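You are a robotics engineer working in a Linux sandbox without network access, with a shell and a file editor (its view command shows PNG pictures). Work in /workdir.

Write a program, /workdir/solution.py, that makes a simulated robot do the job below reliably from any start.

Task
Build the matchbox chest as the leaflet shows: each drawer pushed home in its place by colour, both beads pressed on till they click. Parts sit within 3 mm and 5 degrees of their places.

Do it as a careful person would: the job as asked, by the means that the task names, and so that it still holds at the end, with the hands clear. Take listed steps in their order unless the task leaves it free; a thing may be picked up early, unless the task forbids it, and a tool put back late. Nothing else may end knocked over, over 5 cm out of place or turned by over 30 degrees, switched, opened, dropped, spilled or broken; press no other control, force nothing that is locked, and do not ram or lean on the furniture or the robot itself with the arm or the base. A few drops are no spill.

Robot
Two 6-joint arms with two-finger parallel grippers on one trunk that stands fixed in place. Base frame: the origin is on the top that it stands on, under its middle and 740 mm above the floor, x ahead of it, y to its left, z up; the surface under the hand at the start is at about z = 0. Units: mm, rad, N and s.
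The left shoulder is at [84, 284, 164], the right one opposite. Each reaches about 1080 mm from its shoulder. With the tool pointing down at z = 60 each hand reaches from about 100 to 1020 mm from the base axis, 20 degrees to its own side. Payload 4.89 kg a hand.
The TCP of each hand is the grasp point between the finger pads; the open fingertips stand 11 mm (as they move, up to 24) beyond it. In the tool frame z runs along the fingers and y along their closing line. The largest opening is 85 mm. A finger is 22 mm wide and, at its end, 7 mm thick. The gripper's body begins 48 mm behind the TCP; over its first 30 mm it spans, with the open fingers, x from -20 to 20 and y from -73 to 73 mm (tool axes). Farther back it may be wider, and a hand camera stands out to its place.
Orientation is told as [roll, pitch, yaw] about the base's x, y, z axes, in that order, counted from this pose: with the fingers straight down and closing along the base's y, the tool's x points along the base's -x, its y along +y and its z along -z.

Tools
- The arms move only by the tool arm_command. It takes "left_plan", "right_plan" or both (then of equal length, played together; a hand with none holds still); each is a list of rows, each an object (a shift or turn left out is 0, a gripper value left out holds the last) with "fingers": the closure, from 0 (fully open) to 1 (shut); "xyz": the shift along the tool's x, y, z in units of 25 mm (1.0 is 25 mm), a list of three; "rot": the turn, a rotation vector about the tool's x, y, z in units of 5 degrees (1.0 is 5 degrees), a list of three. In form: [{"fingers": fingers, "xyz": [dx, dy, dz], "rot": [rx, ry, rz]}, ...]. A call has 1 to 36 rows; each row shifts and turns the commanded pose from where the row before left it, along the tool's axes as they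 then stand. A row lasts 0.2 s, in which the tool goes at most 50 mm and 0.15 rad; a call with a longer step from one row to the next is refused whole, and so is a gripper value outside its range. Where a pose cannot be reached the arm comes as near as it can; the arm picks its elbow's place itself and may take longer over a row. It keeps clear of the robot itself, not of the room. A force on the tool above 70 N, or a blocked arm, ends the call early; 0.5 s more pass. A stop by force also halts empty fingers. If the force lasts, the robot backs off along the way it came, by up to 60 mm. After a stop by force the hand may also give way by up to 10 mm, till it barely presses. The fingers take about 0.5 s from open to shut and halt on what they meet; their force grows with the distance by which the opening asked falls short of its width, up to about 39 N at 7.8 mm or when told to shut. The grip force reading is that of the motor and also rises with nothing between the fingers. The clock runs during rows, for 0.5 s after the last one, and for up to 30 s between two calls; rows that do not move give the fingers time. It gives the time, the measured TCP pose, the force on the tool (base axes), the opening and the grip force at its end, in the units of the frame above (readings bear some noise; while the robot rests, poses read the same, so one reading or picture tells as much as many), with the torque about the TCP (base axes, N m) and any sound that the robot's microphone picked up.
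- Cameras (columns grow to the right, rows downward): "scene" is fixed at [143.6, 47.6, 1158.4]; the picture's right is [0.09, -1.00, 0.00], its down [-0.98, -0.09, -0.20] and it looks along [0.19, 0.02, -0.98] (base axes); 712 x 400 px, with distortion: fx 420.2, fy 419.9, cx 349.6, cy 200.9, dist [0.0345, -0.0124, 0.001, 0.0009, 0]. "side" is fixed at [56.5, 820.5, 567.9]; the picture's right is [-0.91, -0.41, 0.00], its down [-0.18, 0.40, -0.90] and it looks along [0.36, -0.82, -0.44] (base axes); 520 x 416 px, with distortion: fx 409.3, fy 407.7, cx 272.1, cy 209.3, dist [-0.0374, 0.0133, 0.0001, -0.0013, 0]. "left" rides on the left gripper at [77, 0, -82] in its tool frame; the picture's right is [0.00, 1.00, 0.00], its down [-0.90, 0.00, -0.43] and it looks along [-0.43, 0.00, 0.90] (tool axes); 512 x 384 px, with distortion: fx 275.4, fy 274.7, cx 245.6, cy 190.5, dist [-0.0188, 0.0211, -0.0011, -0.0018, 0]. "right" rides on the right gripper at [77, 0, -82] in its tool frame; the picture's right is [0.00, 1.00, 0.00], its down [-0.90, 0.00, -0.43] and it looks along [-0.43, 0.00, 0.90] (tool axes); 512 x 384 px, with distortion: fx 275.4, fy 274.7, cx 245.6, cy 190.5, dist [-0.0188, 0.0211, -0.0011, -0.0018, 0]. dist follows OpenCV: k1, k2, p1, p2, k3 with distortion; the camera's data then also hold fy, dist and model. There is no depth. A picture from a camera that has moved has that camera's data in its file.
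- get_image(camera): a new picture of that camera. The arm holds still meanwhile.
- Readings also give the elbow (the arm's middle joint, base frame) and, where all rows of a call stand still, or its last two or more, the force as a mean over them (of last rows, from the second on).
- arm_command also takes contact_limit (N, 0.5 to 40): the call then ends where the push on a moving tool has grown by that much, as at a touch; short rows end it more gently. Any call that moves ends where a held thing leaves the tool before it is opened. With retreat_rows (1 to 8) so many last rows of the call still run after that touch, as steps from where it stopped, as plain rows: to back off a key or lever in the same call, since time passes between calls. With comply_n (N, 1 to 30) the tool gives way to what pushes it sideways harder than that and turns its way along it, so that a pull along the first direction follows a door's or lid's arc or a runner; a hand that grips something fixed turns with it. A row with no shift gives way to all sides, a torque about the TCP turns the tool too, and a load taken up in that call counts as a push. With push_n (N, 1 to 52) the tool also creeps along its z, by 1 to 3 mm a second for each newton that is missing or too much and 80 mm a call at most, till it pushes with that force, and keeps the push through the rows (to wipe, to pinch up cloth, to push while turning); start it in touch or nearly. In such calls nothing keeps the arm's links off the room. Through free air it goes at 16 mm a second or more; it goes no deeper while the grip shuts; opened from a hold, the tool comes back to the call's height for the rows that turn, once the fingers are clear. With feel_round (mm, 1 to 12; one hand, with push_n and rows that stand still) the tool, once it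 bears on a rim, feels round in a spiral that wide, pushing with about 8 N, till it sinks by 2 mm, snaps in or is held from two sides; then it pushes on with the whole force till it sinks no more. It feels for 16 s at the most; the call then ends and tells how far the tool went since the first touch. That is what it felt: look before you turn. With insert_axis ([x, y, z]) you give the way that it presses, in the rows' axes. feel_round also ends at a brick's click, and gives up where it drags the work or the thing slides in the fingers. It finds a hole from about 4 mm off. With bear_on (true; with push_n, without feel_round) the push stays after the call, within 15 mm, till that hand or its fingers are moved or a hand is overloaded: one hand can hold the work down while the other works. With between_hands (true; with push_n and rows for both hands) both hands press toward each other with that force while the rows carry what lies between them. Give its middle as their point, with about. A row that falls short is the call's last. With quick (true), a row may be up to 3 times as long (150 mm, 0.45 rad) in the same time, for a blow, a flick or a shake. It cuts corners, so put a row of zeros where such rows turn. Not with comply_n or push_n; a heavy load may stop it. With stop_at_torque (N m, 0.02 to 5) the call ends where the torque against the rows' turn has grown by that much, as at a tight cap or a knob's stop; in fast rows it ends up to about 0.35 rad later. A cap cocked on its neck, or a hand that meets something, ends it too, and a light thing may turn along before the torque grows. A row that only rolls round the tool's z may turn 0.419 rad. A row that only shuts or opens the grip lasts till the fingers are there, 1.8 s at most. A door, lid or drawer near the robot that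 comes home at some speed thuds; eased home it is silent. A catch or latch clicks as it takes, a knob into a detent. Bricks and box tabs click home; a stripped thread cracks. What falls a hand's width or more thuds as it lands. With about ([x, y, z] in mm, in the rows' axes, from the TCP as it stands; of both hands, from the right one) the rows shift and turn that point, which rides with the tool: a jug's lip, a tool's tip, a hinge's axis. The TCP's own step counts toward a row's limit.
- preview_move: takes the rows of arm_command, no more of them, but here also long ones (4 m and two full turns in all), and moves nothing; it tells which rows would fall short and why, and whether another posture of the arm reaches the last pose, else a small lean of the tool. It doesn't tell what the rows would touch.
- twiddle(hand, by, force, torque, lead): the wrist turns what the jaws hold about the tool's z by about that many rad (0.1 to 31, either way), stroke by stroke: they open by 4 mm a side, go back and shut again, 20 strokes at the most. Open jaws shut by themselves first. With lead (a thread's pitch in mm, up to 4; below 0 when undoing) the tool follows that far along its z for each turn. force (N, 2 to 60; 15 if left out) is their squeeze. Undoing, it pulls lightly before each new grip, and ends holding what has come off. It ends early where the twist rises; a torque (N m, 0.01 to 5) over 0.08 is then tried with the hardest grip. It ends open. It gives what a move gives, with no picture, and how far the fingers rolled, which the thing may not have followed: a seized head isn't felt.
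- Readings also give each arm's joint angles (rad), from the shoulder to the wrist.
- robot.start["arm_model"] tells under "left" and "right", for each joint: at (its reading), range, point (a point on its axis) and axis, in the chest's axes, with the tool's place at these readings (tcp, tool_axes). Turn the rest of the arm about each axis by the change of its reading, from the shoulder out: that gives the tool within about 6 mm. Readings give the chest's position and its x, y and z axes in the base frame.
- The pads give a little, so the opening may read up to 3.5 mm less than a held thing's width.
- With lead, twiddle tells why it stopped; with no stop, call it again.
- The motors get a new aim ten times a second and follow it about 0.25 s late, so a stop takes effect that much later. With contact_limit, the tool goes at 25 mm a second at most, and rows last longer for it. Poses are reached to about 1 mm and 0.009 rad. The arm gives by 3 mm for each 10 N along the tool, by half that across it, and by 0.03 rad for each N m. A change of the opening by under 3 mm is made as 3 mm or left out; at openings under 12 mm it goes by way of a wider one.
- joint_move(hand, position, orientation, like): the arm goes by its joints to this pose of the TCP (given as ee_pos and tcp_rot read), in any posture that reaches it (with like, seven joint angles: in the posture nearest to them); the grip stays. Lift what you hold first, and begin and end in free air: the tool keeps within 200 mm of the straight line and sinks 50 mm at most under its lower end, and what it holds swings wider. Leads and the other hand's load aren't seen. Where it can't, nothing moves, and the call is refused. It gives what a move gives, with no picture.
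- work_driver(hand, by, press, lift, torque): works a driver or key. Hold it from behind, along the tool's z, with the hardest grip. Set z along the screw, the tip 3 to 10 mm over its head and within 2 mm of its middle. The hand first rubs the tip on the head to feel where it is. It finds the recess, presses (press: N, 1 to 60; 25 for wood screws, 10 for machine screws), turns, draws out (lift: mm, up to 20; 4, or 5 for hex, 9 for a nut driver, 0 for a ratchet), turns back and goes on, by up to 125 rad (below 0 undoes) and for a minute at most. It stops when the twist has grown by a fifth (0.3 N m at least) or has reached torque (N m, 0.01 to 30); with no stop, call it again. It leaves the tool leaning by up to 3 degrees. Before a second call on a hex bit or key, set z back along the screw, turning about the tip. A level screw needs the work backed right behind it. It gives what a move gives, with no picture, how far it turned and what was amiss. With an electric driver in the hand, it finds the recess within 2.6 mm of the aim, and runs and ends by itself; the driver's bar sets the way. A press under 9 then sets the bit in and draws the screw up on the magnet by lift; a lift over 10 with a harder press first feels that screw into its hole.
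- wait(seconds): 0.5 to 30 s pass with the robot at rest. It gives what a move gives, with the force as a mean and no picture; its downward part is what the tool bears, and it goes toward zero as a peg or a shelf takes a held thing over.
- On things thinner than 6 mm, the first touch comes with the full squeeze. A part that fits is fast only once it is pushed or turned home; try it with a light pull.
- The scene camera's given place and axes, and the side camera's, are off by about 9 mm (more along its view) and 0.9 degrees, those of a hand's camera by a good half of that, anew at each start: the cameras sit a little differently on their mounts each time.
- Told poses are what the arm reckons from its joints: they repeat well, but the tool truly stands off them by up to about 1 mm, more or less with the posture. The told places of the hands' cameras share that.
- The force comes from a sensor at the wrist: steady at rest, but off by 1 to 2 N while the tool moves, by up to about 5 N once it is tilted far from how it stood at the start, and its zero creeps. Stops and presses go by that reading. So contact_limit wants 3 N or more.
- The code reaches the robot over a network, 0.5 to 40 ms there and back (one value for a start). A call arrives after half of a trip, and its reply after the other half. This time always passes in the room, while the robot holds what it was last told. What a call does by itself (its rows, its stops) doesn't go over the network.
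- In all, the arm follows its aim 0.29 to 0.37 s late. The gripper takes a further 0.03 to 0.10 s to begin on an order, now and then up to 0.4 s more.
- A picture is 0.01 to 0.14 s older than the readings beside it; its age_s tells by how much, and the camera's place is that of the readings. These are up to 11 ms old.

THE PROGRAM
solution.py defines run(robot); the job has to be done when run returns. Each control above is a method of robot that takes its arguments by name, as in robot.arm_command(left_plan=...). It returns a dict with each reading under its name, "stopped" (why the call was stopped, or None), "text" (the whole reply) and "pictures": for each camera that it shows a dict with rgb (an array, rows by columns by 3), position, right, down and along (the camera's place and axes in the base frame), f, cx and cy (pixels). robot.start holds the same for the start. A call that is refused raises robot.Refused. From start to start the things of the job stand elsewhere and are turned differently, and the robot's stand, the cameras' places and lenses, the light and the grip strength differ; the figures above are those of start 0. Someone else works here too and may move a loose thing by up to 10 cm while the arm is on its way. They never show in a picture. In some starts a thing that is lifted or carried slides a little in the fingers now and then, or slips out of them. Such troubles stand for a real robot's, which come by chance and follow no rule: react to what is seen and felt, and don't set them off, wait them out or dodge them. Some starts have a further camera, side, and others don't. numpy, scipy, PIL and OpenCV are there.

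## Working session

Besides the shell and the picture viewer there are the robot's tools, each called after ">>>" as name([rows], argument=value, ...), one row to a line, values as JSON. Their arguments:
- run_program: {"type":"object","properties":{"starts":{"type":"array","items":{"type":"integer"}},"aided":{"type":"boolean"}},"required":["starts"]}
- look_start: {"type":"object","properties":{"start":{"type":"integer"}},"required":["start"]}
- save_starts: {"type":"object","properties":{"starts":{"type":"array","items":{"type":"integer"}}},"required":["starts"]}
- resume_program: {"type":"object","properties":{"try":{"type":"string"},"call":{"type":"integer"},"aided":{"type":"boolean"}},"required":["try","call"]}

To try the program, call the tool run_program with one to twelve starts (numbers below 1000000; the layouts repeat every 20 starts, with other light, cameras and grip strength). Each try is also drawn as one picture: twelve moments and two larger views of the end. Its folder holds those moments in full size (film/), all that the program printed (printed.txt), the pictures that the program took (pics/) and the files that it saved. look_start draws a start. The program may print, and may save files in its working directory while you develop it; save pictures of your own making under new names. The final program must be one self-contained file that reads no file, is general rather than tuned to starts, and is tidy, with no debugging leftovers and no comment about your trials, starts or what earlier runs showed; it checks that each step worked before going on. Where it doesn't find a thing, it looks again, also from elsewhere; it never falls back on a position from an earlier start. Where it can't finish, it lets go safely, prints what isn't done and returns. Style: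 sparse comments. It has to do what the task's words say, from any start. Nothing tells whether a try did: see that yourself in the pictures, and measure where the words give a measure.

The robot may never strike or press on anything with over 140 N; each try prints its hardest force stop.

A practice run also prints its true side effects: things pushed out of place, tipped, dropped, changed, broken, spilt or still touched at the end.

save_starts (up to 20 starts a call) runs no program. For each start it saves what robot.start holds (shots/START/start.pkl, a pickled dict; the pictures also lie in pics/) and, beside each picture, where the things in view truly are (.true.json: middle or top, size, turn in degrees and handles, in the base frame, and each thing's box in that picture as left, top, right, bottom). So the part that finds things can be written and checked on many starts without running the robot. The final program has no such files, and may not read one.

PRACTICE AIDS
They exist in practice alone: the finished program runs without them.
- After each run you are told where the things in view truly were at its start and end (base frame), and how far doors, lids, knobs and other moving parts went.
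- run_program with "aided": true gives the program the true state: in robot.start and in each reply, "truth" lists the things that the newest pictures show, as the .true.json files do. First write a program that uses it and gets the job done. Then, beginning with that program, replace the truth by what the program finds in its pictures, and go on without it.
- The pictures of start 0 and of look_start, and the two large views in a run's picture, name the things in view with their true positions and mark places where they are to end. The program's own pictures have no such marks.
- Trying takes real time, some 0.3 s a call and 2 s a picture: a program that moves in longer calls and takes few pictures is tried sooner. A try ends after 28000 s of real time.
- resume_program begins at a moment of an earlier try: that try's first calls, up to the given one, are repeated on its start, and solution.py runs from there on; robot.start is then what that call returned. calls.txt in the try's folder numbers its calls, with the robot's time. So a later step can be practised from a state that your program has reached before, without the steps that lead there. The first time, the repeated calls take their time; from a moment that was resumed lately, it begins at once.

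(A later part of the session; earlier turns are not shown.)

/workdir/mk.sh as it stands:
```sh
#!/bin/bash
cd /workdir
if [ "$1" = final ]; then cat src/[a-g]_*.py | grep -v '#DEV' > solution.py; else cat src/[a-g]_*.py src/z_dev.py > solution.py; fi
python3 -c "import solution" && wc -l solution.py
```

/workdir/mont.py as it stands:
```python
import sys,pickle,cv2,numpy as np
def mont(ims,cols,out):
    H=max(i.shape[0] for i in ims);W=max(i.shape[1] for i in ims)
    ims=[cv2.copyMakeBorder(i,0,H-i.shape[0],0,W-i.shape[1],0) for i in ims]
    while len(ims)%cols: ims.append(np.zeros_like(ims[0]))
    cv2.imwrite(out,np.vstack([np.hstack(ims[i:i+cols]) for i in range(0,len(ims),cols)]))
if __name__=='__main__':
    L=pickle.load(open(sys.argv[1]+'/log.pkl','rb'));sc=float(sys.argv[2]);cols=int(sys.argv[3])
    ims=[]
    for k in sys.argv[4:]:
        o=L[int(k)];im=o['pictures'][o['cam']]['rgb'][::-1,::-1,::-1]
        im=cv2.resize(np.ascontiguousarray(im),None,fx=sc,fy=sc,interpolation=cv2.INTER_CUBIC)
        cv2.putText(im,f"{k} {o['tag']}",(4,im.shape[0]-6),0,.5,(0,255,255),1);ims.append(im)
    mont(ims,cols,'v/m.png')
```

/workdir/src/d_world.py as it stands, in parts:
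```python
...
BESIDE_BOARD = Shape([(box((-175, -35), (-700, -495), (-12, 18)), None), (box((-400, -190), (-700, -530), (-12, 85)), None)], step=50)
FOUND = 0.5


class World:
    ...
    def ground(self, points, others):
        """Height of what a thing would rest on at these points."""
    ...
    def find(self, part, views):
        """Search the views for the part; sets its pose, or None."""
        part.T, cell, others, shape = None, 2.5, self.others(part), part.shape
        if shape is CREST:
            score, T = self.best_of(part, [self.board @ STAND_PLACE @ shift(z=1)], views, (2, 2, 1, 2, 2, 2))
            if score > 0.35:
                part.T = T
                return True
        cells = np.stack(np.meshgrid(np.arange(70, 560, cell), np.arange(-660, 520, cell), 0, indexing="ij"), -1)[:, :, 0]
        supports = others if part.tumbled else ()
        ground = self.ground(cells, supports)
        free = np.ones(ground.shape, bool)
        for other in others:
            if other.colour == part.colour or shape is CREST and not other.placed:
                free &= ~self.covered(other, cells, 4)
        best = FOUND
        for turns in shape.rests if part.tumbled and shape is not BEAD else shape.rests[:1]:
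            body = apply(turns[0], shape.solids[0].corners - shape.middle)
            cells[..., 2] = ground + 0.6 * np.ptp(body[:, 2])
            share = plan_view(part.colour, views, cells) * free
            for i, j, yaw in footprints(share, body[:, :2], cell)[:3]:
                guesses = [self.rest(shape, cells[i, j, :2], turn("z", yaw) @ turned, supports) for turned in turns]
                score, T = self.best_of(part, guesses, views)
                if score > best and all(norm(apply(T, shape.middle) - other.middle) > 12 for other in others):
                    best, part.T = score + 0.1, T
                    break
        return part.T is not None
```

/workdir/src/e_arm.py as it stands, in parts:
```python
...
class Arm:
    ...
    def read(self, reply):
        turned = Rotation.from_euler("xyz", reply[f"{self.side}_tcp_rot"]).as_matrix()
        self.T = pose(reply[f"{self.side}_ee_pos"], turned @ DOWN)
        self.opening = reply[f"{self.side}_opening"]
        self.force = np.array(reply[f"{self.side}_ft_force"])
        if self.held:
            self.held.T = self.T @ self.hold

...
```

```bash
cd /workdir && cat src/e_arm.py src/f_grips.py src/z_dev.py
```

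```text
# ---------------------------------------------------------------- moving

class Trouble(Exception):
    """A step did not go as planned."""


class Dropped(Trouble):
    pass


class Arm:
    def __init__(self, robot, side, world):
        self.robot, self.side, self.world = robot, side, world
        self.sign = 1 if side == "left" else -1
        self.camera = Camera()
        self.home = tool_pose((330, 500 * self.sign, 270), 0)
        self.held = self.hold = None
        self.read(robot.start)

    def read(self, reply):
        turned = Rotation.from_euler("xyz", reply[f"{self.side}_tcp_rot"]).as_matrix()
        self.T = pose(reply[f"{self.side}_ee_pos"], turned @ DOWN)
        self.opening = reply[f"{self.side}_opening"]
        self.force = np.array(reply[f"{self.side}_ft_force"])
        if self.held:
            self.held.T = self.T @ self.hold

    def command(self, rows, **options):
        reply = self.robot.arm_command(**{f"{self.side}_plan": rows}, **options)
        self.read(reply)
        if self.held and self.opening < self.gripped - min(3.0, self.gripped / 2):
            part, self.held = self.held, None
            part.tumbled = True
            raise Dropped(f"the {part.name} slipped out of the fingers")
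        return reply

    def fingers(self, opening):
        if abs(opening - self.opening) > 2:
            self.command([{"fingers": float(np.clip(1 - opening / 85, 0, 1))}])

    def grab(self, part, width):
        """Shut on the part; tells whether something of its width is held."""
        self.fingers(width - 9)
        self.command([{}, {}])
        if not width - min(4.5, width - 1) < self.opening < width + 2:
            return False
        self.held, self.hold, self.gripped = part, inv(self.T) @ part.T, self.opening
        return True

    def let_go(self, opening):
        self.held = None
        self.fingers(opening)

    def picture(self):
        return View(self.robot.get_image(camera=self.side)["pictures"][self.side], self.camera, self.T, self.opening)

    def azimuth(self, T):
        wrist = (T[:3, 3] - 242 * T[:3, 2])[:2] - BASES[self.side]
        return np.degrees(np.arctan2(wrist[1], wrist[0]) + self.sign * np.arcsin(min(1, 127 / norm(wrist))))

    def stop(self, T):
        """Position and angles of a pose, its yaw within the range of the wrist."""
        angles, azimuth = tool_angles(T), self.azimuth(T)
        angles[0] = azimuth + wrap(angles[0] - azimuth)
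        return np.r_[T[:3, 3], angles]

    def clearance(self, T, opening=None, without=None):
        """How far the hand, its wrist and what it holds would be from everything else at this pose."""
        points = hand_skin(int(round(self.opening if opening is None else opening)))
        if self.held:
            points = np.vstack([points, apply(self.hold, self.held.shape.skin)])
        things = [thing for thing in self.world.others(self.held) if thing is not without] + self.world.fixed
        elbow_axis = turn("z", self.azimuth(T))[:3, 1]
        back = np.cross(elbow_axis, T[:3, 2])
        joint = T[:3, 3] - 242 * T[:3, 2] + 100 * back / max(norm(back), 0.1)
        wrist = joint + np.outer([0, 64, 127], self.sign * elbow_axis)
        return min(self.world.clearance(apply(T, points), things + self.world.robot),
                   self.world.clearance(wrist, things, 100) - 70)

    def path(self, stops, step=40.0, angle=7.5):
        poses = []
        for a, b in zip(stops, stops[1:]):
            n = int(max(norm((b - a)[:3]) / step, norm((b - a)[3:]) / angle)) + 1
            poses += [tool_pose(s[:3], *s[3:]) for s in np.linspace(a, b, n + 1)[1:]]
        return poses

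    def rows(self, poses):
        return [{"xyz": ((inv(A) @ B)[:3, 3] / 25).tolist(), "rot": (turn_between(A, B) / np.radians(5)).tolist()}
                for A, B in zip([self.T] + poses, poses)]

    def in_reach(self, stops):
        stops, coarse = [self.stop(self.T), *stops], 1.0
        while len(self.path(stops, 60 * coarse, 20 * coarse)) > 36:
            coarse *= 1.3
        rows = self.rows(self.path(stops, 60 * coarse, 20 * coarse))
        try:
            text = self.robot.preview_move(**{f"{self.side}_plan": rows})["text"]
        except self.robot.Refused:
            return False
        if "short" in text: dbg('reach', self.side, stops[-1].round(), text[text.find('(row'):][:70])  #DEV
        return "short" not in text

    def follow(self, stops):
        rows = self.rows(self.path([self.stop(self.T), *stops])) + [{}, {}]
        for first in range(0, len(rows), 36):
            reply = self.command(rows[first:first + 36])
            if reply["stopped"]:
                raise Trouble(f"the {self.side} arm was {reply['stopped']}")

    def routes(self, goal):
        """Ways to the goal that keep clear of all that is known: up, across and down, the lowest first."""
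        start, end = self.stop(self.T), self.stop(goal)
        margin = min(12, self.clearance(self.T) - 1.5, self.clearance(goal) - 1.5)
        points = hand_skin(int(round(self.opening)))
        if self.held:
            points = np.vstack([points, apply(self.hold, self.held.shape.skin)])
        hang = max(-(points @ T[2, :3]).min() for T in (self.T, goal))
        windings = [0] if abs(end - start)[3] < 120 else [0, -360 * np.sign(end - start)[3]]
        for winding, detour in product(windings, (False, True)):
            end[3] = self.stop(goal)[3] + winding
            for floors in ((60, 90, 120, 140, 165), (200,)):
                for floor in floors:
                    stops = np.array([start, (start + end) / 2, end])
                    stops[:, 2] = np.maximum(stops[:, 2], floor + hang)
                    if detour:
                        stops[1, :2] = 370, np.clip(stops[1, 1], -300, 300)
                    stops = [*stops, end.copy()]
                    if all(self.clearance(T) > margin for T in self.path([start, *stops], 15, 6)):
                        yield stops
                        break

    def go(self, goal):
        """Travel to the goal; False, with nothing moved, where there is no way."""
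        for stops in self.routes(goal):
            if self.in_reach(stops):
                self.follow(stops)
                return True
        return False

    def travel(self, goal):
        if not self.go(goal):
            raise Trouble(f"the {self.side} arm finds no way to {goal[:3, 3].round()}")

    def move(self, goal):
        """A short way in a straight line."""
        start, end = self.stop(self.T), self.stop(goal)
        end[3] = start[3] + wrap(end[3] - start[3])
        self.follow([end])

    def settle(self, goal, within=0.3):
        """Move to the goal and correct what is left."""
        for _ in range(5):
            distance, angle = gap(self.T, goal)
            if distance < within and angle < within:
                break
            self.move(goal if angle > within else pose(goal[:3, 3], self.T[:3, :3]))
        dbg('settle', _, np.round(gap(self.T, goal), 2))  #DEV

    def feel(self, way, limit):
        """Shift by way, till the push has grown by limit; gives the reply."""
        n = int(norm(way) / 4) + 1
        return self.command([{"xyz": (way @ self.T[:3, :3] / n / 25).tolist()}] * n, contact_limit=limit)

    def park(self):
        if gap(self.T, self.home)[0] > 20 and not self.go(self.home):
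            self.move(shift(z=max(0, 260 - self.T[2, 3])) @ self.T)
            self.read(self.robot.joint_move(hand=self.side, position=self.home[:3, 3].tolist(), orientation=[0, 0, 0],
                                            like=list(self.robot.start[f"{self.side}_joint angles"])))


# ---------------------------------------------------------------- grips and seats

Grip = namedtuple("Grip", "cost tool width")  # tool: the hand's pose in the part's axes
Seat = namedtuple("Seat", "name support offset")
Fitting = namedtuple("Fitting", "way entry releases spins")  # distances from home, against the way in
Plan = namedtuple("Plan", "arm start grip opening goal")


def grips(point, width, yaws, leans, depths, sides=(0,), cost=0.0):
    """Fingertips by depth past the point and by side beside it; the first of each choice is liked best."""
    found = []
    for (i, yaw), lean, (j, depth), side in product(enumerate(yaws), leans, enumerate(depths), sides):
        tool = tool_pose(point, yaw, lean) @ shift(side, 0, depth - tip_length(width))
        found.append(Grip(cost + i + abs(lean - leans[0]) / 10 + j + abs(side) / (width / 4), tool, width))
    return found


ALL_ROUND = [0, *(s * a for a in range(15, 181, 15) for s in (1, -1))][:-1]
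GRIPS = {
    STOREY: grips((0, 0, 13.5), 58, (-90, 90), (0, 12, -12, 25, -25, 40, -40), (4, -3), (0, 15, -15, 30, -30)),
    TOP: grips((0, 0, 4.5), 59, (-90, 90), (0, 12, -12, 25, -25), (2, -0.5, -3), (0, 15, -15, 30, -30)),
    CREST: grips((0, 0, 26), 5.2, (-90, 90), (0, 15, -15, 30, -30), (7,)),
    BEAD: grips((0, 0, 7), 16, (0, 180), ALL_ROUND, (4, 2), (0, 3, -3, 5, -5)),
    DRAWER: grips((-21, 0, 10), 46.4, (0,), (20, 10, 30, 0, 40), (4, 1))
    + grips((0, 0, 10), 46.4, (0, 180), ALL_ROUND, (5, 0), (0, 12, -12), 5)
    + grips((-5.3, 0, 10), 63.9, (90, -90), ALL_ROUND, (5, 1), (0,), 7),
}
FITTINGS = {
    STOREY: Fitting(-Z, None, (0,), (0,)),
    TOP: Fitting(-Z, None, (0,), (0,)),
    CREST: Fitting(-Z, 11, (0,), (0, 180)),
    BEAD: Fitting(-Z, 15, (2, 3.5, 5), range(0, 360, 30)),
    DRAWER: Fitting(X, 58, range(18, 31, 2), (0,)),
}
DRAWER_HOME = -2.0


import pickle, traceback, time, os
DEV = dict(log=[], calls=0, truth={}, b=None, t=0, lines=[])
def dbg(*a):
    out = []
    for x in a:
        if isinstance(x, Part):
            if x.T is None: x = f'{x.name} None'
            else:
                c = apply(x.T, (x.shape.corners.min(0) + x.shape.corners.max(0)) / 2)
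                x = f"{x.name} {c.round(1)} y{wrap(heading(x.T) - 90):.0f} t{np.degrees(np.arccos(np.clip(x.T[2, 2], -1, 1))):.0f}"
        out.append(str(x).replace('np.float64', '').replace('\n', ' / '))
    DEV['lines'].append(f"[{DEV['calls']} {DEV['t']:.0f}s p{len(DEV['log'])}] " + ' '.join(out))
class Spy:
    def __init__(s, r): s.r = r; s.start = r.start; s.Refused = r.Refused
    def __getattr__(s, name):
        def call(**k):
            o = getattr(s.r, name)(**k); DEV['calls'] += 1; DEV['t'] = o.get('time_s', DEV['t'])
            for l in o['text'].split('\n'):
                if 'heard' in l: dbg('HEARD', l[:120])
            if o.get('stopped') and 'as much as was asked' not in o['stopped']: dbg('STOPPED', o['stopped'][:160])
            if name == 'get_image':
                b = DEV['b']; arm = [a for a in b.arms if a.side == k['camera']][0]
                p = dict(o['pictures'][arm.side]); p['rgb'] = cv2.imencode('.webp', p['rgb'], [cv2.IMWRITE_WEBP_QUALITY, 101])[1]
                DEV['log'].append(dict(pic=p, cam=arm.side, T=arm.T, opening=arm.opening, held=b.world.loose.index(arm.held) if arm.held else None,
                    parts=[(q.T, q.placed) for q in [b.world.plinth] + b.world.loose], truth=o.get('truth'), call=DEV['calls'], first=getattr(arm, 'first_hold', None)))
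            return o
        return call
_init = Builder.__init__
def _new(s, r): _init(s, r); DEV['b'] = s
Builder.__init__ = _new
_run = run
def run(robot):
    t0 = time.process_time()
    try: _run(Spy(robot))
    except Exception: dbg('CRASH', traceback.format_exc()[-900:]); print(DEV['lines'][-1])
    dbg('cpu', round(time.process_time() - t0))
    open('dbg.txt', 'w').write('\n'.join(DEV['lines']) + '\n')
    pickle.dump(dict(log=DEV['log'], cams={a.side: (a.camera.correction, a.camera.cast) for a in DEV['b'].arms}), open('log.pkl', 'wb'))
```

```bash
cd /workdir && cat src/g_task.py; cat dev.py; cat t9.py
```

```text
# ---------------------------------------------------------------- the job

LENS = np.array([77.0, 0, -82])
SURVEY = ((338, 200, 320, 0, -20, 0), (338, -50, 320, 0, -20, 0), (298, 50, 272, -80, -15, 0), (366, 18, 185, -85, 5, 0),
          (385, -83, 190, -40, -20, 0), (291, -30, 170, 0, 22, 0), (340, -99, 175, 0, 0, 20), (339, 59, 175, 0, 0, -20),
          (385, -57, 190, 40, -20, 0), (362, -97, 185, 80, 5, 0), (327, 100, 270, 70, -15, 0), (318, 230, 230, 0, 0, 0))


def aimed(eye, target, yaw):
    """Tool pose that has the camera at eye and the target just under the fingertips in its picture."""
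    d = (target - eye) @ turn("z", yaw)[:3, :3] / norm(target - eye)
    T = tool_pose((0, 0, 0), yaw, np.degrees(np.arcsin(d[0])) - 18, np.degrees(np.arctan2(d[1], -d[2])))
    T[:3, 3] = eye - apply(T, LENS)
    return T


class Builder:
    def __init__(self, robot):
        self.robot = robot
        self.world = World()
        self.left, self.right = self.arms = [Arm(robot, side, self.world) for side in ("left", "right")]
        self.inspected = None

    def use(self, arm):
        for other in self.arms:
            if other is not arm:
                other.park()
        return arm

    def nearest(self, point):
        """Both arms, the one on the point's side first."""
        return self.arms if point[1] > self.world.board[1, 3] + 60 else self.arms[::-1]

    # ---- looking

    def tour(self, arm):
        self.use(arm).fingers(85)
        views = []
        for x, y, z, yaw, lean, roll in SURVEY:
            if arm.go(tool_pose((x, arm.sign * (y + 90) - 90, z), arm.sign * yaw, lean, arm.sign * roll)):
                views.append(arm.picture())
        return views

    def survey(self):
        world = self.world
        for arm in self.arms:
            arm.move(shift(min(0, 380 - arm.T[0, 3])) @ arm.T)
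        views, cloud = [], []
        for arm in (self.right, self.left):
            views.append(self.tour(arm))
            cloud.append(calibrate(arm.camera, views[-1]))
            dbg('cal', arm.side, arm.camera.correction[:3, 3].round(1), len(cloud[-1]))  #DEV
        views = views[0] + views[1]
        if not world.find(world.plinth, views) and not world.find(world.plinth, self.tour(self.right)):
            raise Trouble("the plinth is not to be seen")
        world.lay_out(np.vstack(cloud))
        for part in world.loose:
            world.find(part, views)
            dbg('found', part)  #DEV

    def look(self, arm, target, azimuth, elevation, distance):
        """A picture of the target from that side, if the hand can get there."""
        eye = target + distance * turn("yz", (-elevation, azimuth))[:3, 0]
        now = tool_angles(arm.T)[0]

        def effort(T):
            yaw, lean, roll = tool_angles(T)
            return np.hypot(lean, roll) + 0.12 * abs(wrap(yaw - now))

        poses = sorted((aimed(eye, target, yaw) for yaw in range(0, 360, 30)), key=effort)
        for T in [T for T in poses if arm.clearance(T) > 15 and T[2, 3] < 350][:3]:
            if arm.go(T):
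                return arm.picture()
        return None

    def search(self, part, near=None):
        """Find a part anew: from above where it was, then everywhere."""
        world, part.T = self.world, None
        if near is not None:
            arm = self.use(self.nearest(near)[0])
            arm.fingers(85)
            target = np.array([np.clip(near[0], 200, 440), near[1], 20])
            views = [self.look(arm, target, azimuth, 66, 340) for azimuth in (180, 90, 0, -90)]
            if world.find(part, [view for view in views if view]):
                return
        views = self.tour(self.left) + self.tour(self.right)
        for part.tumbled in (part.tumbled, True):
            if world.find(part, views):
                return
        raise Trouble(f"a {part.name} is not to be seen")

    def strays(self, views):
        """Loose parts that should show in the views and don't."""
        lost = []
        for part in self.world.others():
            others = self.world.others(part)
            near = [v for v in views if not part.placed and norm(v.eye[:3, 3] - part.middle) < 300
                    and len(visible_edges(part, part.T, v, others)[0]) > (20 if part.shape is BEAD else 50)]
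            if near and fit(part, part.T, near, others, (3, 1.5), (2, 2, 2, 3, 3, 3))[1] < 0.25:
                lost.append(part)
        return lost

    def examine(self, arm, part):
        """Look at a part closely from several sides, to know just how it lies; False if it is gone."""
        world, shape = self.world, part.shape
        elevation, distance = {BEAD: (52, 150), STOREY: (50, 220), TOP: (62, 220)}.get(shape, (60, 190))
        facing = heading(part.T) if shape is not BEAD else 0
        self.use(arm).fingers(85)
        views = []
        for extra, azimuth in product((0, 14), (180, 0, 90, -90) if shape is not BEAD else (0, 180, 90, -90)):
            view = self.look(arm, part.middle, facing + azimuth, elevation + extra, distance + 4 * extra)
            views += [view] if view else []
            if len(views) >= (4 if shape is BEAD else 2):
                if shape is CREST or len(views) > 4 or abs(evidence(part, part.T, views, world.others(part))) > 0.25 or shape is BEAD:
                    break
        if not views:
            raise Trouble(f"the {part.name} can't be looked at")
        if shape is BEAD:
            guesses = [world.rest(shape, part.middle[:2], turned, world.others(part)) for turns in shape.rests for turned in turns]
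        else:
            up = "xyz"[np.argmax(abs(part.T[2, :3]))]
            turns = [turn(up, angle) for angle in range(0, 360, {DRAWER: 90, CREST: 360}.get(shape, 180))]
            if part.tumbled and shape is DRAWER:
                turns += [turned @ turn("x", 180) for turned in turns]
            guesses = [part.T @ shift(*shape.middle) @ turned @ shift(*-shape.middle) for turned in turns]
        score, T = world.best_of(part, guesses, views)
        found = score > (0.4 if shape is CREST else FOUND)
        if found:
            part.T = self.level_bead(part, T, views) if shape is BEAD else T
        dbg('examined', part, round(score, 2), len(views))  #DEV
        lost = [other for other in self.strays(views) if other is not part] + [part] * (not found)
        self.recover(lost)
        return not lost

    def recover(self, lost):
        places = [part.middle for part in lost]
        for part in lost:
            dbg('lost', part)  #DEV
            part.T = None
        for part, place in zip(lost, places):
            self.search(part, place)
            dbg('found again', part)  #DEV

    def level_bead(self, part, T, views):
        """The bead's pose on one of the faces on which it can rest, with its y axis level."""
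        axis = T[:3, 2]
        tip = min((0, 90, 139, 180), key=lambda tip: abs(tip - np.degrees(np.arccos(axis[2]))))
        yaw = np.degrees(np.arctan2(axis[1], axis[0])) if 0 < tip < 180 else 0
        T = shift(*apply(T, BEAD.middle)) @ turn("yz", (tip, yaw)) @ shift(*-BEAD.middle)
        return fit(part, T, views, self.world.others(part), (1.5, 1), (3, 3, 3, 0.01, 0.01, 0.01))[0]

    def inspect(self, arm, tool, target):
        """Measure the chest anew from both sides, with the hand turned as it will work there."""
        self.use(arm).fingers(85)
        views = []
        for side in (-70, 70, 0):
            for distance in (150, 180, 210, 250):
                T = pose((0, 0, 0), tool[:3, :3])
                T[:3, 3] = target - apply(T, LENS + distance * np.array([-0.33, 0, 0.94]) + side * distance / 180 * Y)
                if arm.clearance(T) > 15 and arm.go(T):
                    views.append(arm.picture())
                    break
        self.refit(views, 2.0)
        self.inspected = arm, tool, target
        return views

    def refit(self, views, give):
        for part in self.world.others():
            if part.placed and part.shape in (PLINTH, STOREY, TOP):
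                T, share = fit(part, part.T, views, self.world.others(part), (3, 1.5, 1), (give, give, give / 2, 0.15, 0.15, give / 2))
                dbg('refit', part.name, (T - part.T)[:3, 3].round(2), round(heading(T), 2), round(share, 2))  #DEV
                if share > 0.3:
                    part.T = T

    # ---- planning

    def takes(self, arm, part):
        """Grips, the best first, with which the hand fits round the part as it lies."""
        options = []
        for spin, grip in product(range(0, 180, 30) if part.shape is BEAD else (0,), GRIPS[part.shape]):
            start = part.T @ turn("z", spin) if spin else part.T
            tool = start @ grip.tool
            lean = np.degrees(np.arccos(np.clip(-tool[2, 2], -1, 1)))
            if lean < 52 and abs(tool[2, 1]) < 0.45:
                twist = abs(arm.stop(tool)[3] - arm.azimuth(tool))
                cost = grip.cost + max(0, lean - 25) / 5 + twist / 300
                options += [(cost + k, start, grip, grip.width + spare) for k, spare in enumerate((14, 8)) if twist < 168]
        for _, start, grip, opening in sorted(options, key=lambda option: option[0]):
            if all(arm.clearance(start @ grip.tool @ shift(z=-back), opening) > 2.4 for back in (0, 12, 28, 45)):
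                yield start, grip, opening

    def release(self, arm, part, home, tool, width):
        """How far short of home the hand has to let go; None if it can't put the part in."""
        fitting = FITTINGS[part.shape]
        for short in fitting.releases:
            T = home @ shift(*-short * fitting.way) @ tool
            if T[2, 2] < 0.05 and min(arm.clearance(T, opening, part) for opening in (width, width + 9)) > 2.2:
                return short
        return None

    def reaches(self, arm, *tools):
        """Can the arm come down to each of these poses in turn?"""
        stops = []
        for tool in tools:
            hover = tool @ shift(z=-45)
            high = shift(z=max(0, 200 - hover[2, 3])) @ hover
            stops += [arm.stop(T) for T in (high, hover, tool @ shift(z=3), hover, high)]
        return arm.in_reach(stops)

    def direct(self, arm, part, seat, previews=12):
        """A plan to take the part straight to its seat."""
        fitting, home = FITTINGS[part.shape], seat.support.T @ seat.offset
        for start, grip, opening in self.takes(arm, part):
            goals = sorted((home @ turn("z", spin) for spin in fitting.spins),
                           key=lambda goal: abs(tool_angles(goal @ grip.tool)[0] + 60 * arm.sign * (grip.tool[2, 2] > -0.6)))
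            tools = []
            for goal in goals:
                short = self.release(arm, part, goal, grip.tool, grip.width)
                if short is not None:
                    tools.append((goal, goal @ shift(*-short * fitting.way) @ grip.tool))
            if tools and self.reaches(arm, start @ grip.tool):
                for goal, tool in tools:
                    if self.reaches(arm, start @ grip.tool, tool):
                        return Plan(arm, start, grip, opening, inv(home) @ goal)
            previews -= bool(tools)
            if not previews:
                break
        return None

    def free_spot(self, arm, part):
        """The place on the board, in easy reach, that is farthest from all else."""
        world = self.world
        spots = apply(world.board, list(product(range(-125, 31, 10), range(-330, 331, 10), (0,))))
        spots = spots[norm(spots[:, :2] - BASES[arm.side], axis=1) > 330]
        things = world.others(part) + world.fixed[3:]
        room = np.min([np.min(norm(spots[:, None, :2] - apply(t.T, t.shape.skin[::3])[:, :2], axis=2), 1) - 40 * t.placed for t in things], 0)
        return spots[np.argmax(np.minimum(room, 130) - 0.03 * norm(spots - part.middle, axis=1)), :2]

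    def staged(self, arm, part, seat):
        """A plan to put the part down where, or turned so that, it is better to take."""
        world, shape = self.world, part.shape
        spot = self.free_spot(arm, part)
        takes = list(self.takes(arm, part))
        unreached = set()
        for tipped in (shift(), turn("y", 90), turn("y", -90), turn("x", 90), turn("x", -90)):
            if tipped[2, 2] < 1 and part.T[2, 2] > -0.5:
                break
            yaws = (0, 30, -30, 60, -60, 90, -90) + (135, -135, 180) * bool(tipped[2, 2] < 1 or shape is BEAD)
            goals = [world.rest(shape, spot, turn("z", yaw) @ tipped) for yaw in yaws]
            for k, (start, grip, opening) in enumerate(takes):
                for goal in goals:
                    tool = goal @ grip.tool
                    if k in unreached or len(unreached) > 25 or tool[2, 2] > -0.6 or abs(tool[2, 1]) > 0.1:
                        continue
                    if min(arm.clearance(tool, o, part) for o in (grip.width, opening)) < 2.4:
                        continue
                    if not self.reaches(arm, start @ grip.tool):
                        unreached.add(k)
                    elif self.reaches(arm, start @ grip.tool, tool):
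                        return Plan(arm, start, grip, opening, goal)
        return None

    # ---- handling

    def pick(self, part, plan):
        """Take the part; False if it has been moved meanwhile."""
        arm, grip, world = self.use(plan.arm), plan.grip, self.world
        part.T = plan.start
        arm.fingers(85)
        arm.travel(part.T @ grip.tool @ shift(z=-45))
        view = arm.picture()
        turning = 0.3 if part.shape is BEAD else 1.0
        T, share = fit(part, part.T, [view], world.others(part), (5, 2, 1), (1.5, 1.5, 0.7, 0.5 * turning, 0.5 * turning, 2 * turning))
        dbg('hover', part.name, (T - part.T)[:3, 3].round(2), np.round(gap(T, part.T), 2), round(share, 2))  #DEV
        lost = [other for other in self.strays([view]) if other is not part]
        if lost or share < 0.35:
            self.recover(lost + [part] * (share < 0.35))
            return False
        part.T = T
        tool = T @ grip.tool
        arm.fingers(plan.opening)
        arm.settle(tool @ shift(z=-30), 0.4)
        arm.feel(tool[:3, 3] - arm.T[:3, 3], 5)
        arm.command([{}, {}])
        miss = apply(inv(arm.T), tool[:3, 3])
        dbg('down', miss.round(2), arm.force)  #DEV
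        if norm(miss) < 2.5 and arm.grab(part, grip.width):
            arm.hold = arm.first_hold = shift(miss[0], 0, miss[2]) @ inv(grip.tool)
            arm.width = grip.width
            arm.move(shift(z=35) @ arm.T)
            return True
        dbg('not gripped', arm.opening)  #DEV
        arm.fingers(plan.opening)
        arm.move(arm.T @ shift(z=-50))
        return False

    def look_in_hand(self, arm):
        """Measure how the part sits between the fingers."""
        part, view = arm.held, arm.picture()
        closing = abs(arm.hold[1, :3]) > 0.7
        give = np.r_[np.where(closing, 0.7, 1.5), np.where(closing, 1.5, 0.4)]
        T, share = fit(part, part.T, [view], (), (5, 2, 1, 1), give, arm.T @ arm.first_hold)
        d = inv(arm.first_hold) @ inv(arm.T) @ T  #DEV
        dbg('in hand', part.name, (apply(d, part.shape.middle) - part.shape.middle).round(2), np.degrees(turn_between(np.eye(4), d)).round(2), round(share, 2))  #DEV
        if share > 0.3:
            arm.hold, part.T = inv(arm.T) @ T, T
        return view

    def withdraw(self, arm, spare=4.5):
        arm.let_go(min(85, arm.opening + 2 * spare + 1))
        arm.move(arm.T @ shift(z=-45))

    def put_down(self, arm, goal):
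        arm.travel(shift(z=25) @ goal @ inv(arm.hold))
        self.look_in_hand(arm)
        arm.settle(shift(z=10) @ goal @ inv(arm.hold), 0.5)
        arm.feel(-12 * Z, 4)
        self.withdraw(arm)

    def insert(self, arm, part, seat, spin):
        """Bring the held part to its seat and slide it in as far as the fingers allow."""
        fitting = FITTINGS[part.shape]
        entry = fitting.entry or POST_TOP - seat.offset[2, 3] + 5
        across = np.cross(fitting.way, Y)

        def home():
            return seat.support.T @ seat.offset @ spin

        way = (seat.support.T @ seat.offset)[:3, :3] @ fitting.way
        arm.travel(shift(*-way * (entry + 14)) @ home() @ inv(arm.hold))
        for nudge in ((0, 0), (0, 0), (1, 0), (-1, 0), (0, 1), (0, -1)):
            arm.settle(shift(*-way * entry) @ home() @ inv(arm.hold), 0.5)
            self.look_in_hand(arm)
            held, arm.held = arm.held, None
            short = self.release(arm, part, home(), inv(arm.hold), arm.width)
            arm.held = held
            short = fitting.releases[-1] if short is None else short
            aside = 0.8 * (nudge[0] * across + nudge[1] * Y)
            arm.settle(shift(*aside - way * entry + 0.8 * Z * (part.shape is DRAWER)) @ home() @ inv(arm.hold), 0.25)
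            arm.feel(way * (entry - short + (part.shape is not DRAWER)), 5)
            arm.command([{}, {}])
            left = (home() - part.T)[:3, 3] @ way
            dbg('insert', part.name, nudge, 'left', round(left, 2), 'short', short, (part.T - home())[:3, 3].round(2), arm.force)  #DEV
            if left < short + 1.5:
                return True
            arm.move(shift(*-way * (entry - left)) @ arm.T)
        return False

    def press_bead(self, arm, part, seat):
        """Press the bead on with the shut fingertips till it clicks."""
        top = apply(seat.support.T @ seat.offset, 16 * Z)
        above = tool_pose(top + (tip_length(0) + 25) * Z, 0)
        arm.travel(above)
        arm.fingers(0)
        arm.settle(shift(z=-16) @ above, 0.4)
        reply = arm.feel(-12 * Z, 6)
        dbg('touch', arm.T[2, 3] - tip_length(0) - top[2], arm.force)  #DEV
        clicked = False
        for force in (25, 38, 50):
            reply = arm.command([{}] * 6, push_n=force)
            dbg('press', force, arm.T[2, 3] - tip_length(0) - top[2], arm.force, reply['text'][-200:])  #DEV
            clicked = "snap" in reply["text"] or "click" in reply["text"]
            if clicked:
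                break
        arm.move(shift(z=35) @ arm.T)
        return clicked

    def push_drawer(self, arm, part, seat):
        """Push the knob with the shut fingers till the drawer is home."""
        home = seat.support.T @ seat.offset
        way = home[:3, 0]
        pushing = home @ tool_pose((-37.3, 0, 10), 0, 10) @ shift(11, 0, 5 - tip_length(0))
        out = (home - part.T)[:3, 3] @ way + 8
        arm.travel(shift(*-way * (out + 10) + 30 * Z) @ pushing)
        arm.fingers(0)
        arm.settle(shift(*-way * out) @ pushing, 0.5)
        arm.feel(way * (out + 0), 4)
        arm.command([{}, {}])
        dbg('pushed', (arm.T - pushing)[:3, 3].round(2), arm.force)  #DEV
        for _ in range(4):  #DEV
            arm.feel(way * 1, 4); arm.command([{}, {}]); dbg('pushed', (arm.T - pushing)[:3, 3].round(2), arm.force)  #DEV
        arm.move(shift(*-way * 15) @ arm.T)

    def target(self, part, seat):
        return apply(seat.support.T @ seat.offset, {STOREY: 20 * Z, TOP: 0 * Z, DRAWER: -27 * X}.get(part.shape, 0 * Z))

    def install(self, part, seat):
        """One go at putting the part in its seat."""
        arms = self.nearest(part.middle)
        if not self.examine(arms[0], part):
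            return
        for arm in arms:
            plan = self.direct(self.use(arm), part, seat)
            if plan:
                break
            plan = self.staged(arm, part, seat)
            if plan:
                dbg('staging', tool_angles(plan.start @ plan.grip.tool).round(), tool_angles(plan.goal @ plan.grip.tool).round(), plan.goal[:3, 3].round())  #DEV
                if self.pick(part, plan):
                    self.put_down(arm, plan.goal)
                return
        else:
            raise Trouble(f"no grip is free on the {part.name}")
        tool = seat.support.T @ seat.offset @ plan.goal @ plan.grip.tool
        dbg('plan', arm.side, 'cost', round(plan.grip.cost, 1), plan.opening, tool_angles(plan.start @ plan.grip.tool).round(), tool_angles(tool).round())  #DEV
        target = self.target(part, seat)
        if not (self.inspected and self.inspected[0] is arm and gap(self.inspected[1], tool)[1] < 25 and norm(self.inspected[2] - target) < 60):
            self.inspect(arm, tool, target)
        if not self.pick(part, plan):
            return
        self.inspected = None
        if not self.insert(arm, part, seat, plan.goal):
            self.put_down(arm, self.world.rest(part.shape, self.free_spot(arm, part), shift()))
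            return
        self.withdraw(arm)
        part.placed = True
        if part.shape is BEAD:
            self.press_bead(arm, part, seat)
        if part.shape is DRAWER:
            self.push_drawer(arm, part, seat)
        part.T = seat.support.T @ seat.offset
        if part.shape is BEAD:
            tool = tool_pose((0, 0, 0), 0)
        views = self.inspect(arm, tool, target)
        if part.shape is DRAWER:
            T, share = fit(Part("front", DRAWER_FRONT, part.colour), part.T, views, (), (6, 3, 1.5, 1), (10, 1, 1, 0.3, 0.5, 0.5))
        else:
            T, share = fit(part, part.T, views, self.world.others(part), (4, 2, 1), (3, 3, 3, 2, 2, 2))
        dbg('verify', part.name, (T - seat.support.T @ seat.offset)[:3, 3].round(2), round(gap(T, seat.support.T @ seat.offset)[1], 1), round(share, 2))  #DEV

    def build(self):
        world = self.world
        self.survey()
        steps = [(world.storeys, Seat(f"storey {k + 1}", world.plinth, shift(z=12 + 27 * k))) for k in range(3)]
        steps.append(([world.top], Seat("top", world.plinth, shift(z=93))))
        steps += [(world.beads, Seat("bead", world.plinth, shift(0, y, 102))) for y in (POST_Y, -POST_Y)]
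        steps.append(([world.crest], Seat("crest", world.top, shift(18, 0, 1))))
        for row, colours in enumerate(LEAFLET_ROWS):
            for colour, y in zip(colours, (BAY_Y, -BAY_Y)):
                steps.append(([d for d in world.drawers if d.colour == colour], Seat(f"{colour} drawer", row, shift(DRAWER_HOME, y, 2.4))))
        for pool, seat in steps:
            if isinstance(seat.support, int):
                seat = seat._replace(support=sorted(world.storeys, key=lambda s: s.T[2, 3])[seat.support])
            dbg('=====', seat.name)  #DEV
            for attempt in range(5):
                part = [p for p in pool if not p.placed][0]
                if part.T is None:
                    self.search(part)
                self.install(part, seat)
                if part.placed:
                    break
            else:
                raise Trouble(seat.name)
        for arm in self.arms:
            arm.park()


def run(robot):
    Builder(robot).build()
import pickle,glob,os,sys,time
exec(''.join(open(f'/workdir/src/{n}.py').read() for n in ('a_geo','b_parts','c_vision','d_world','e_arm','f_grips','g_task')))
def dbg(*a):pass
from mont import mont
SH={'storey':(STOREY,'wood'),'top':(TOP,'brown'),'crest':(CREST,'warm'),'bead':(BEAD,'yellow'),'drawer':(DRAWER,None),'plinth':(PLINTH,'brown')}
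def load(run,recal=False):
    L=pickle.load(open(run+'/log.pkl','rb'));cams={n:Camera() for n in('left','right')};V=[]
    for o in L:
        v=View(o['pictures'][o['cam']],cams[o['cam']],o['T'],o['opening']);v.tag=o['tag'];v.side=o['cam'];v.thing=o.get('thing');V.append(v)
    f=run+'/cal2.pkl'
    if recal or not os.path.exists(f):
        out={}
        for n,c in cams.items():
            pts=calibrate(c,[v for v in V if v.side==n and v.tag=='cal']);out[n]=(c.correction,c.cast,pts)
        pickle.dump(out,open(f,'wb'))
    out=pickle.load(open(f,'rb'))
    for n,c in cams.items():c.correction,c.cast,c.cloud=out[n]
    return V,cams
def truth_part(t,V):
    k=t['name'].split()[-1];sh,col=SH[k];c=(sh.corners.min(0)+sh.corners.max(0))/2
    T=shift(*t['centre'])@turn('z',t['yaw']+90)@shift(*-c)
    p=Part(k,sh,col);p.T=T;p.tilt=t['tilt']
    if col is None:
        sc={c:sum(float(sample(v.signal(c),v.project(p.middle[None,None])[0])[0,0]) for v in V) for c in('red','green','blue')};p.colour=max(sc,key=sc.get)
    return p
def draw(p,T,v,others=(),k=3,pad=14,size=None,reach=1):
    ch,ow=visible_edges(p,T,v,others);px=v.project(apply(T,p.shape.corners))[0]
    lo=np.maximum(px.min(0)-pad,0).astype(int);hi=np.minimum(px.max(0)+pad,[511,383]).astype(int)
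    if size:k=size/max(hi-lo)
    im=cv2.resize(np.ascontiguousarray(v.rgb[lo[1]:hi[1],lo[0]:hi[0],::-1]),None,fx=k,fy=k,interpolation=cv2.INTER_CUBIC)
    if len(ch):
        off,con,g=measure_edges(p,T,v,ch,ow,reach);q=v.project(apply(T,p.shape.point[ch]))[0]
        for a,o,c in zip(q,off,con):
            cv2.circle(im,tuple((((a-lo+.5)*k-.5)*4).round().astype(int)),5,(255,0,255) if c<.15 else (0,255,0) if abs(o)<.7 else (0,0,255),-1,cv2.LINE_AA,2)
    return np.ascontiguousarray(im[::-1,::-1])
RUNS=sorted(glob.glob('/workdir/runs/00[89]*'))
def rect(v,T,o,ex,ey,ru,rv,k=6,grid=10,gain=1):
    u,w=np.meshgrid(np.arange(ru[0],ru[1],1/k),np.arange(rv[0],rv[1],1/k))
    P=apply(T,np.array(o,float)+u[...,None]*np.array(ex,float)+w[...,None]*np.array(ey,float))
    im=cv2.remap(v.rgb[...,::-1].copy(),v.project(P)[0].astype(np.float32),None,cv2.INTER_CUBIC)
    im=np.clip(im*float(gain),0,255).astype(np.uint8)
    for a in range(int(np.ceil(ru[0]/grid))*grid,int(ru[1]),grid):
        x=int(round((a-ru[0])*k));cv2.putText(im,str(a),(x-8,10),0,.35,(255,255,0),1)
        for b in range(int(np.ceil(rv[0]/grid))*grid,int(rv[1]),grid):
            cv2.drawMarker(im,(x,int(round((b-rv[0])*k))),(255,255,0),cv2.MARKER_CROSS,4,1)
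    for b in range(int(np.ceil(rv[0]/grid))*grid,int(rv[1]),grid):cv2.putText(im,str(b),(0,int((b-rv[0])*k)+3),0,.35,(255,255,0),1)
    return im
from dev import *
class Stub:
    Refused=KeyError
    def __init__(s):s.start=pickle.load(open('shots/0/start.pkl','rb'))
    def preview_move(s,**k):return {'text':'ok'}
for run in RUNS[int(sys.argv[1])::2]:
    V,cams=load(run);B=Builder(Stub());W=B.world;C=[v for v in V if v.tag=='cal']
    W.find(W.plinth,C);W.lay_out(np.vstack([c.cloud for c in cams.values()]));out=[]
    for p in W.loose:W.find(p,C)
    for b in W.beads:
        g=[v for v in V if v.tag=='bead' and norm(v.thing['centre']-b.middle)<8]
        sc,T=W.best_of(b,[W.rest(BEAD,b.middle[:2],t) for ts in BEAD.rests for t in ts],g);b.T=B.level_bead(b,T,g);out.append(f"bead {sc:.2f} {np.degrees(np.arccos(b.T[2,2])):.0f}/{g[0].thing['tilt']}")
    seats=[Seat('',W.plinth,shift(z=12+27*k)) for k in range(3)]+[Seat('',W.plinth,shift(z=93))]+[Seat('',W.plinth,shift(0,y,102)) for y in(POST_Y,-POST_Y)]+[Seat('',W.top,shift(18,0,1))]+[Seat('',W.storeys[k//2],shift(-2,25-50*(k%2),2.4)) for k in range(6)]
    for p,s in zip(W.storeys+[W.top]+W.beads+[W.crest]+W.drawers,seats):
        if p.T is None:out.append(p.name+' MISSING');continue
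        t0=time.time();arm=B.nearest(p.middle)[0];pl=B.direct(arm,p,s);tag=''
        if not pl:pl=B.staged(arm,p,s);tag='STAGED '
        if pl:
            sh=B.release(arm,p,s.support.T@s.offset@pl.goal,pl.grip.tool,pl.grip.width) if not tag else None
            out.append(f"{p.name[:3]} {tag}{arm.side[0]} c{pl.grip.cost:.1f} l{tool_angles(pl.start@pl.grip.tool)[1]:.0f} r{sh}"+(f" {time.time()-t0:.0f}s" if time.time()-t0>1 else ''))
        else:out.append(p.name+' NONE')
        p.T=s.support.T@s.offset;p.placed=True
    print(run[-7:],' | '.join(out),flush=True)
```

```bash
cd /workdir && ./mk.sh
```

```text
1370 solution.py
```

>>> run_program(starts=[0], aided=true)

```text
start 0: the program ran to its end; ended at 781 s after 617 calls; force stops 0; side effects: none; picture: runs/010_start0/film.png
truly, at the start (base frame, mm): chest storey middle [483.0, 49.0, 26.0], turned 107.0 degrees; matchbox drawer middle [464.0, -279.0, 22.0], turned -56.0 degrees; matchbox drawer middle [439.0, -362.0, 22.0], turned -90.0 degrees; chest storey middle [376.0, 75.0, 26.0], turned -90.0 degrees; matchbox drawer middle [390.0, -463.0, 22.0], turned -170.0 degrees; matchbox drawer middle [326.0, -284.0, 22.0], turned -147.0 degrees; chest storey middle [240.0, 102.0, 26.0], turned -75.0 degrees; matchbox drawer middle [314.0, -362.0, 22.0], turned -90.0 degrees; matchbox drawer middle [286.0, -448.0, 22.0], turned 144.0 degrees; chest top middle [462.0, 228.0, 17.0], turned -23.0 degrees; crest middle [284.0, 225.0, 33.0], turned -90.0 degrees; corner bead middle [254.0, -15.0, 20.0], turned -165.0 degrees; corner bead middle [195.0, -88.0, 8.0], turned -40.0 degrees; chest kit leaflet middle [642.0, -137.0, 133.0], turned -91.0 degrees; chest plinth middle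 [389.0, -120.0, 68.0], turned -90.0 degrees; chest kit board middle [374.0, -120.0, 11.0], turned -90.0 degrees
truly, at the end (base frame, mm): chest storey middle [483.0, 49.0, 26.0], turned 107.0 degrees; matchbox drawer middle [464.0, -279.0, 22.0], turned -56.0 degrees; matchbox drawer middle [439.0, -362.0, 22.0], turned -90.0 degrees; chest storey middle [376.0, 75.0, 26.0], turned -90.0 degrees; matchbox drawer middle [390.0, -463.0, 22.0], turned -170.0 degrees; matchbox drawer middle [326.0, -284.0, 22.0], turned -147.0 degrees; chest storey middle [240.0, 102.0, 26.0], turned -75.0 degrees; matchbox drawer middle [314.0, -362.0, 22.0], turned -90.0 degrees; matchbox drawer middle [286.0, -448.0, 22.0], turned 144.0 degrees; chest top middle [462.0, 228.0, 17.0], turned -23.0 degrees; crest middle [284.0, 225.0, 33.0], turned -90.0 degrees; corner bead middle [254.0, -15.0, 20.0], turned -165.0 degrees; corner bead middle [195.0, -88.0, 8.0], turned -40.0 degrees; beech block middle [284.0, -695.0, 14.0], turned -90.0 degrees; chest plinth middle [389.0, -120.0, 68.0], turned -90.0 degrees; chest kit board middle [374.0, -120.0, 11.0], turned -90.0 degrees
[617 781s p189] CRASH Traceback (most recent call last): /   File "solution.py", line 1366, in run /     try: _run(Spy(robot)) /          ~~~~^^^^^^^^^^^^ /   File "solution.py", line 1330, in run /     Builder(robot).build() /     ~~~~~~~~~~~~~~~~~~~~^^ /   File "solution.py", line 1324, in build /     raise Trouble(seat.name) / <run_path>.Trouble: storey 1 /
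```

```bash
cd /workdir && ls runs/010_start0 | head -20; head -70 runs/010_start0/dbg.txt
```

```text
calls.txt
dbg.txt
film
film.png
log.pkl
pics
printed.txt
solution.py
[40 44s p12] cal right [ 0.4  0.2 -7.2] 877
[78 84s p24] cal left [-2.7 -2.9 -2.9] 1436
[78 84s p24] best plinth [(0.68)]
[78 84s p24] best storey [(0.56), (0.16)]
[78 84s p24] found storey [ 283.  -630.8   10.5] y-8 t13
[78 84s p24] best storey [(0.92), (0.88)]
[78 84s p24] found storey [240.3 101.2  25. ] y-75 t1
[78 84s p24] best storey [(0.87), (0.69)]
[78 84s p24] found storey [376.2  74.4  25.2] y-90 t1
[78 84s p24] best top [(1.08), (0.6)]
[78 84s p24] found top [462.1 227.5  15.8] y-23 t0
[78 84s p24] best blue drawer [(0.92), (0.64), (0.13), (0.13)]
[78 84s p24] found blue drawer [ 325.9 -284.    21.9] y-147 t0
[78 84s p24] best green drawer [(0.91), (0.55), (0.27), (0.23)]
[78 84s p24] found green drawer [ 313.3 -362.3   21.9] y-90 t0
[78 84s p24] best red drawer [(0.84), (0.61), (0.21), (0.19)]
[78 84s p24] found red drawer [ 389.6 -463.2   22.2] y-170 t0
[78 84s p24] best blue drawer [(0.76), (0.56), (0.29), (0.12)]
[78 84s p24] found blue drawer [ 463.3 -279.3   22.1] y-56 t0
[78 84s p24] best green drawer [(0.81), (0.59), (0.22), (0.18)]
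[78 84s p24] found green drawer [ 438.1 -362.4   21.9] y-90 t1
[78 84s p24] best red drawer [(0.83), (0.62), (0.25), (0.2)]
[78 84s p24] found red drawer [ 285.6 -448.1   22.4] y144 t1
[78 84s p24] best bead [(0.75)]
[78 84s p24] found bead [254.1 -15.6  20.4] y-90 t0
[78 84s p24] best bead [(0.88)]
[78 84s p24] found bead [195.1 -88.6   7.8] y-90 t0
[78 84s p24] best crest [(0.55)]
[78 84s p24] found crest [284.2 224.4  32.3] y-90 t0
[78 84s p24] ===== storey 1
[96 127s p29] best storey [(0.22), (0.19)]
[96 127s p29] examined storey [ 283.  -630.8   10.5] y-8 t13 0.22 5
[96 127s p29] lost storey [ 283.  -630.8   10.5] y-8 t13
[109 150s p33] best storey [(0.35), (0.34)]
[185 232s p57] best storey [(0.56), (0.14)]
[185 232s p57] found again storey [ 282.8 -630.4   11.1] y-8 t13
[201 265s p62] best storey [(0.27), (0.25)]
[201 265s p62] examined storey [ 282.8 -630.4   11.1] y-8 t13 0.27 5
[201 265s p62] lost storey [ 282.8 -630.4   11.1] y-8 t13
[214 287s p66] best storey [(0.33), (0.33)]
[290 369s p90] best storey [(0.56), (0.16)]
[290 369s p90] found again storey [ 282.9 -630.    11.7] y-8 t13
[306 402s p95] best storey [(0.3), (0.26)]
[306 402s p95] examined storey [ 282.9 -630.    11.7] y-8 t13 0.3 5
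[306 402s p95] lost storey [ 282.9 -630.    11.7] y-8 t13
[319 424s p99] best storey [(0.34), (0.32)]
[395 506s p123] best storey [(0.56), (0.15)]
[395 506s p123] found again storey [ 282.4 -630.    11.1] y-8 t13
[402 516s p125] reach right [ 244. -616.  132.    0.   22.   -7.] (row 7: the arm would meet the robot's body; short by 3.0 mm and 0.087
[403 516s p125] reach right [ 244. -616.  132.    0.   22.   -7.] (row 10: the arm would meet the robot's body; short by 17.0 mm and 0.0
[404 516s p125] reach right [ 244. -616.  132.    0.   22.   -7.] (row 10: the arm would meet the robot's body; short by 12.0 mm and 0.0
[405 516s p125] reach right [ 244. -616.  132.    0.   22.   -7.] (row 11: the arm would meet the robot's body; short by 8.0 mm and 0.01
[406 516s p125] reach right [ 237. -589.  123.   30.   12.  -27.] (row 6: the arm would meet the robot's body; short by 9.0 mm and 0.297
[407 516s p125] reach right [ 237. -589.  123.   30.   12.  -27.] (row 7: the arm would meet the robot's body; short by 7.0 mm and 0.227
[408 516s p125] reach right [ 237. -589.  123.   30.   12.  -27.] (row 10: the arm would meet the robot's body; short by 13.0 mm and 0.0
[409 516s p125] reach right [ 237. -589.  123.   30.   12.  -27.] (row 12: the arm would meet the robot's body; short by 28.0 mm and 0.0
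[410 516s p125] reach right [ 237. -589.  123. -330.   12.  -27.] (row 13: the arm would meet the robot's body; short by 0.0 mm and 0.07
[411 516s p125] reach right [ 237. -589.  123. -330.   12.  -27.] (row 14: joint 6 at its end (1 is at the shoulder); short by 1.0 mm an
[412 516s p125] reach right [ 237. -589.  123. -330.   12.  -27.] (row 8: joint 6 at its end (1 is at the shoulder); short by 22.0 mm an
[413 516s p125] reach right [ 237. -589.  123. -330.   12.  -27.] (row 9: joint 6 at its end (1 is at the shoulder); short by 23.0 mm an
[423 539s p128] best storey [(0.18), (0.16)]
[423 539s p128] examined storey [ 282.4 -630.    11.1] y-8 t13 0.18 5
[423 539s p128] lost storey [ 282.4 -630.    11.1] y-8 t13
[436 562s p132] best storey [(0.35), (0.33)]
[512 644s p156] best storey [(0.56), (0.15)]
[512 644s p156] found again storey [ 282.9 -630.6   10.6] y-8 t13
[528 677s p161] best storey [(0.21), (0.19)]
[528 677s p161] examined storey [ 282.9 -630.6   10.6] y-8 t13 0.21 5
[528 677s p161] lost storey [ 282.9 -630.6   10.6] y-8 t13
[541 699s p165] best storey [(0.3), (0.3)]
```

```bash
cd /workdir && python3 - <<'E'
import re
p='src/d_world.py';s=open(p).read()
s=s.replace("""        free = np.ones(ground.shape, bool)
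""","""        free = abs(cells[..., 1] - self.board[1, 3]) < 465 if self.board is not None else abs(cells[..., 1]) < 300
""")
s=s.replace("""                    best, part.T = score + 0.1, T
                    break
""","""                    best, part.T = score + 0.05, T
                if best > SURE:
                    return True
""")
s=s.replace("FOUND = 0.5\n","FOUND, SURE = 0.5, 0.75\n")
open(p,'w').write(s)
E
./mk.sh
```

```text
1371 solution.py
```

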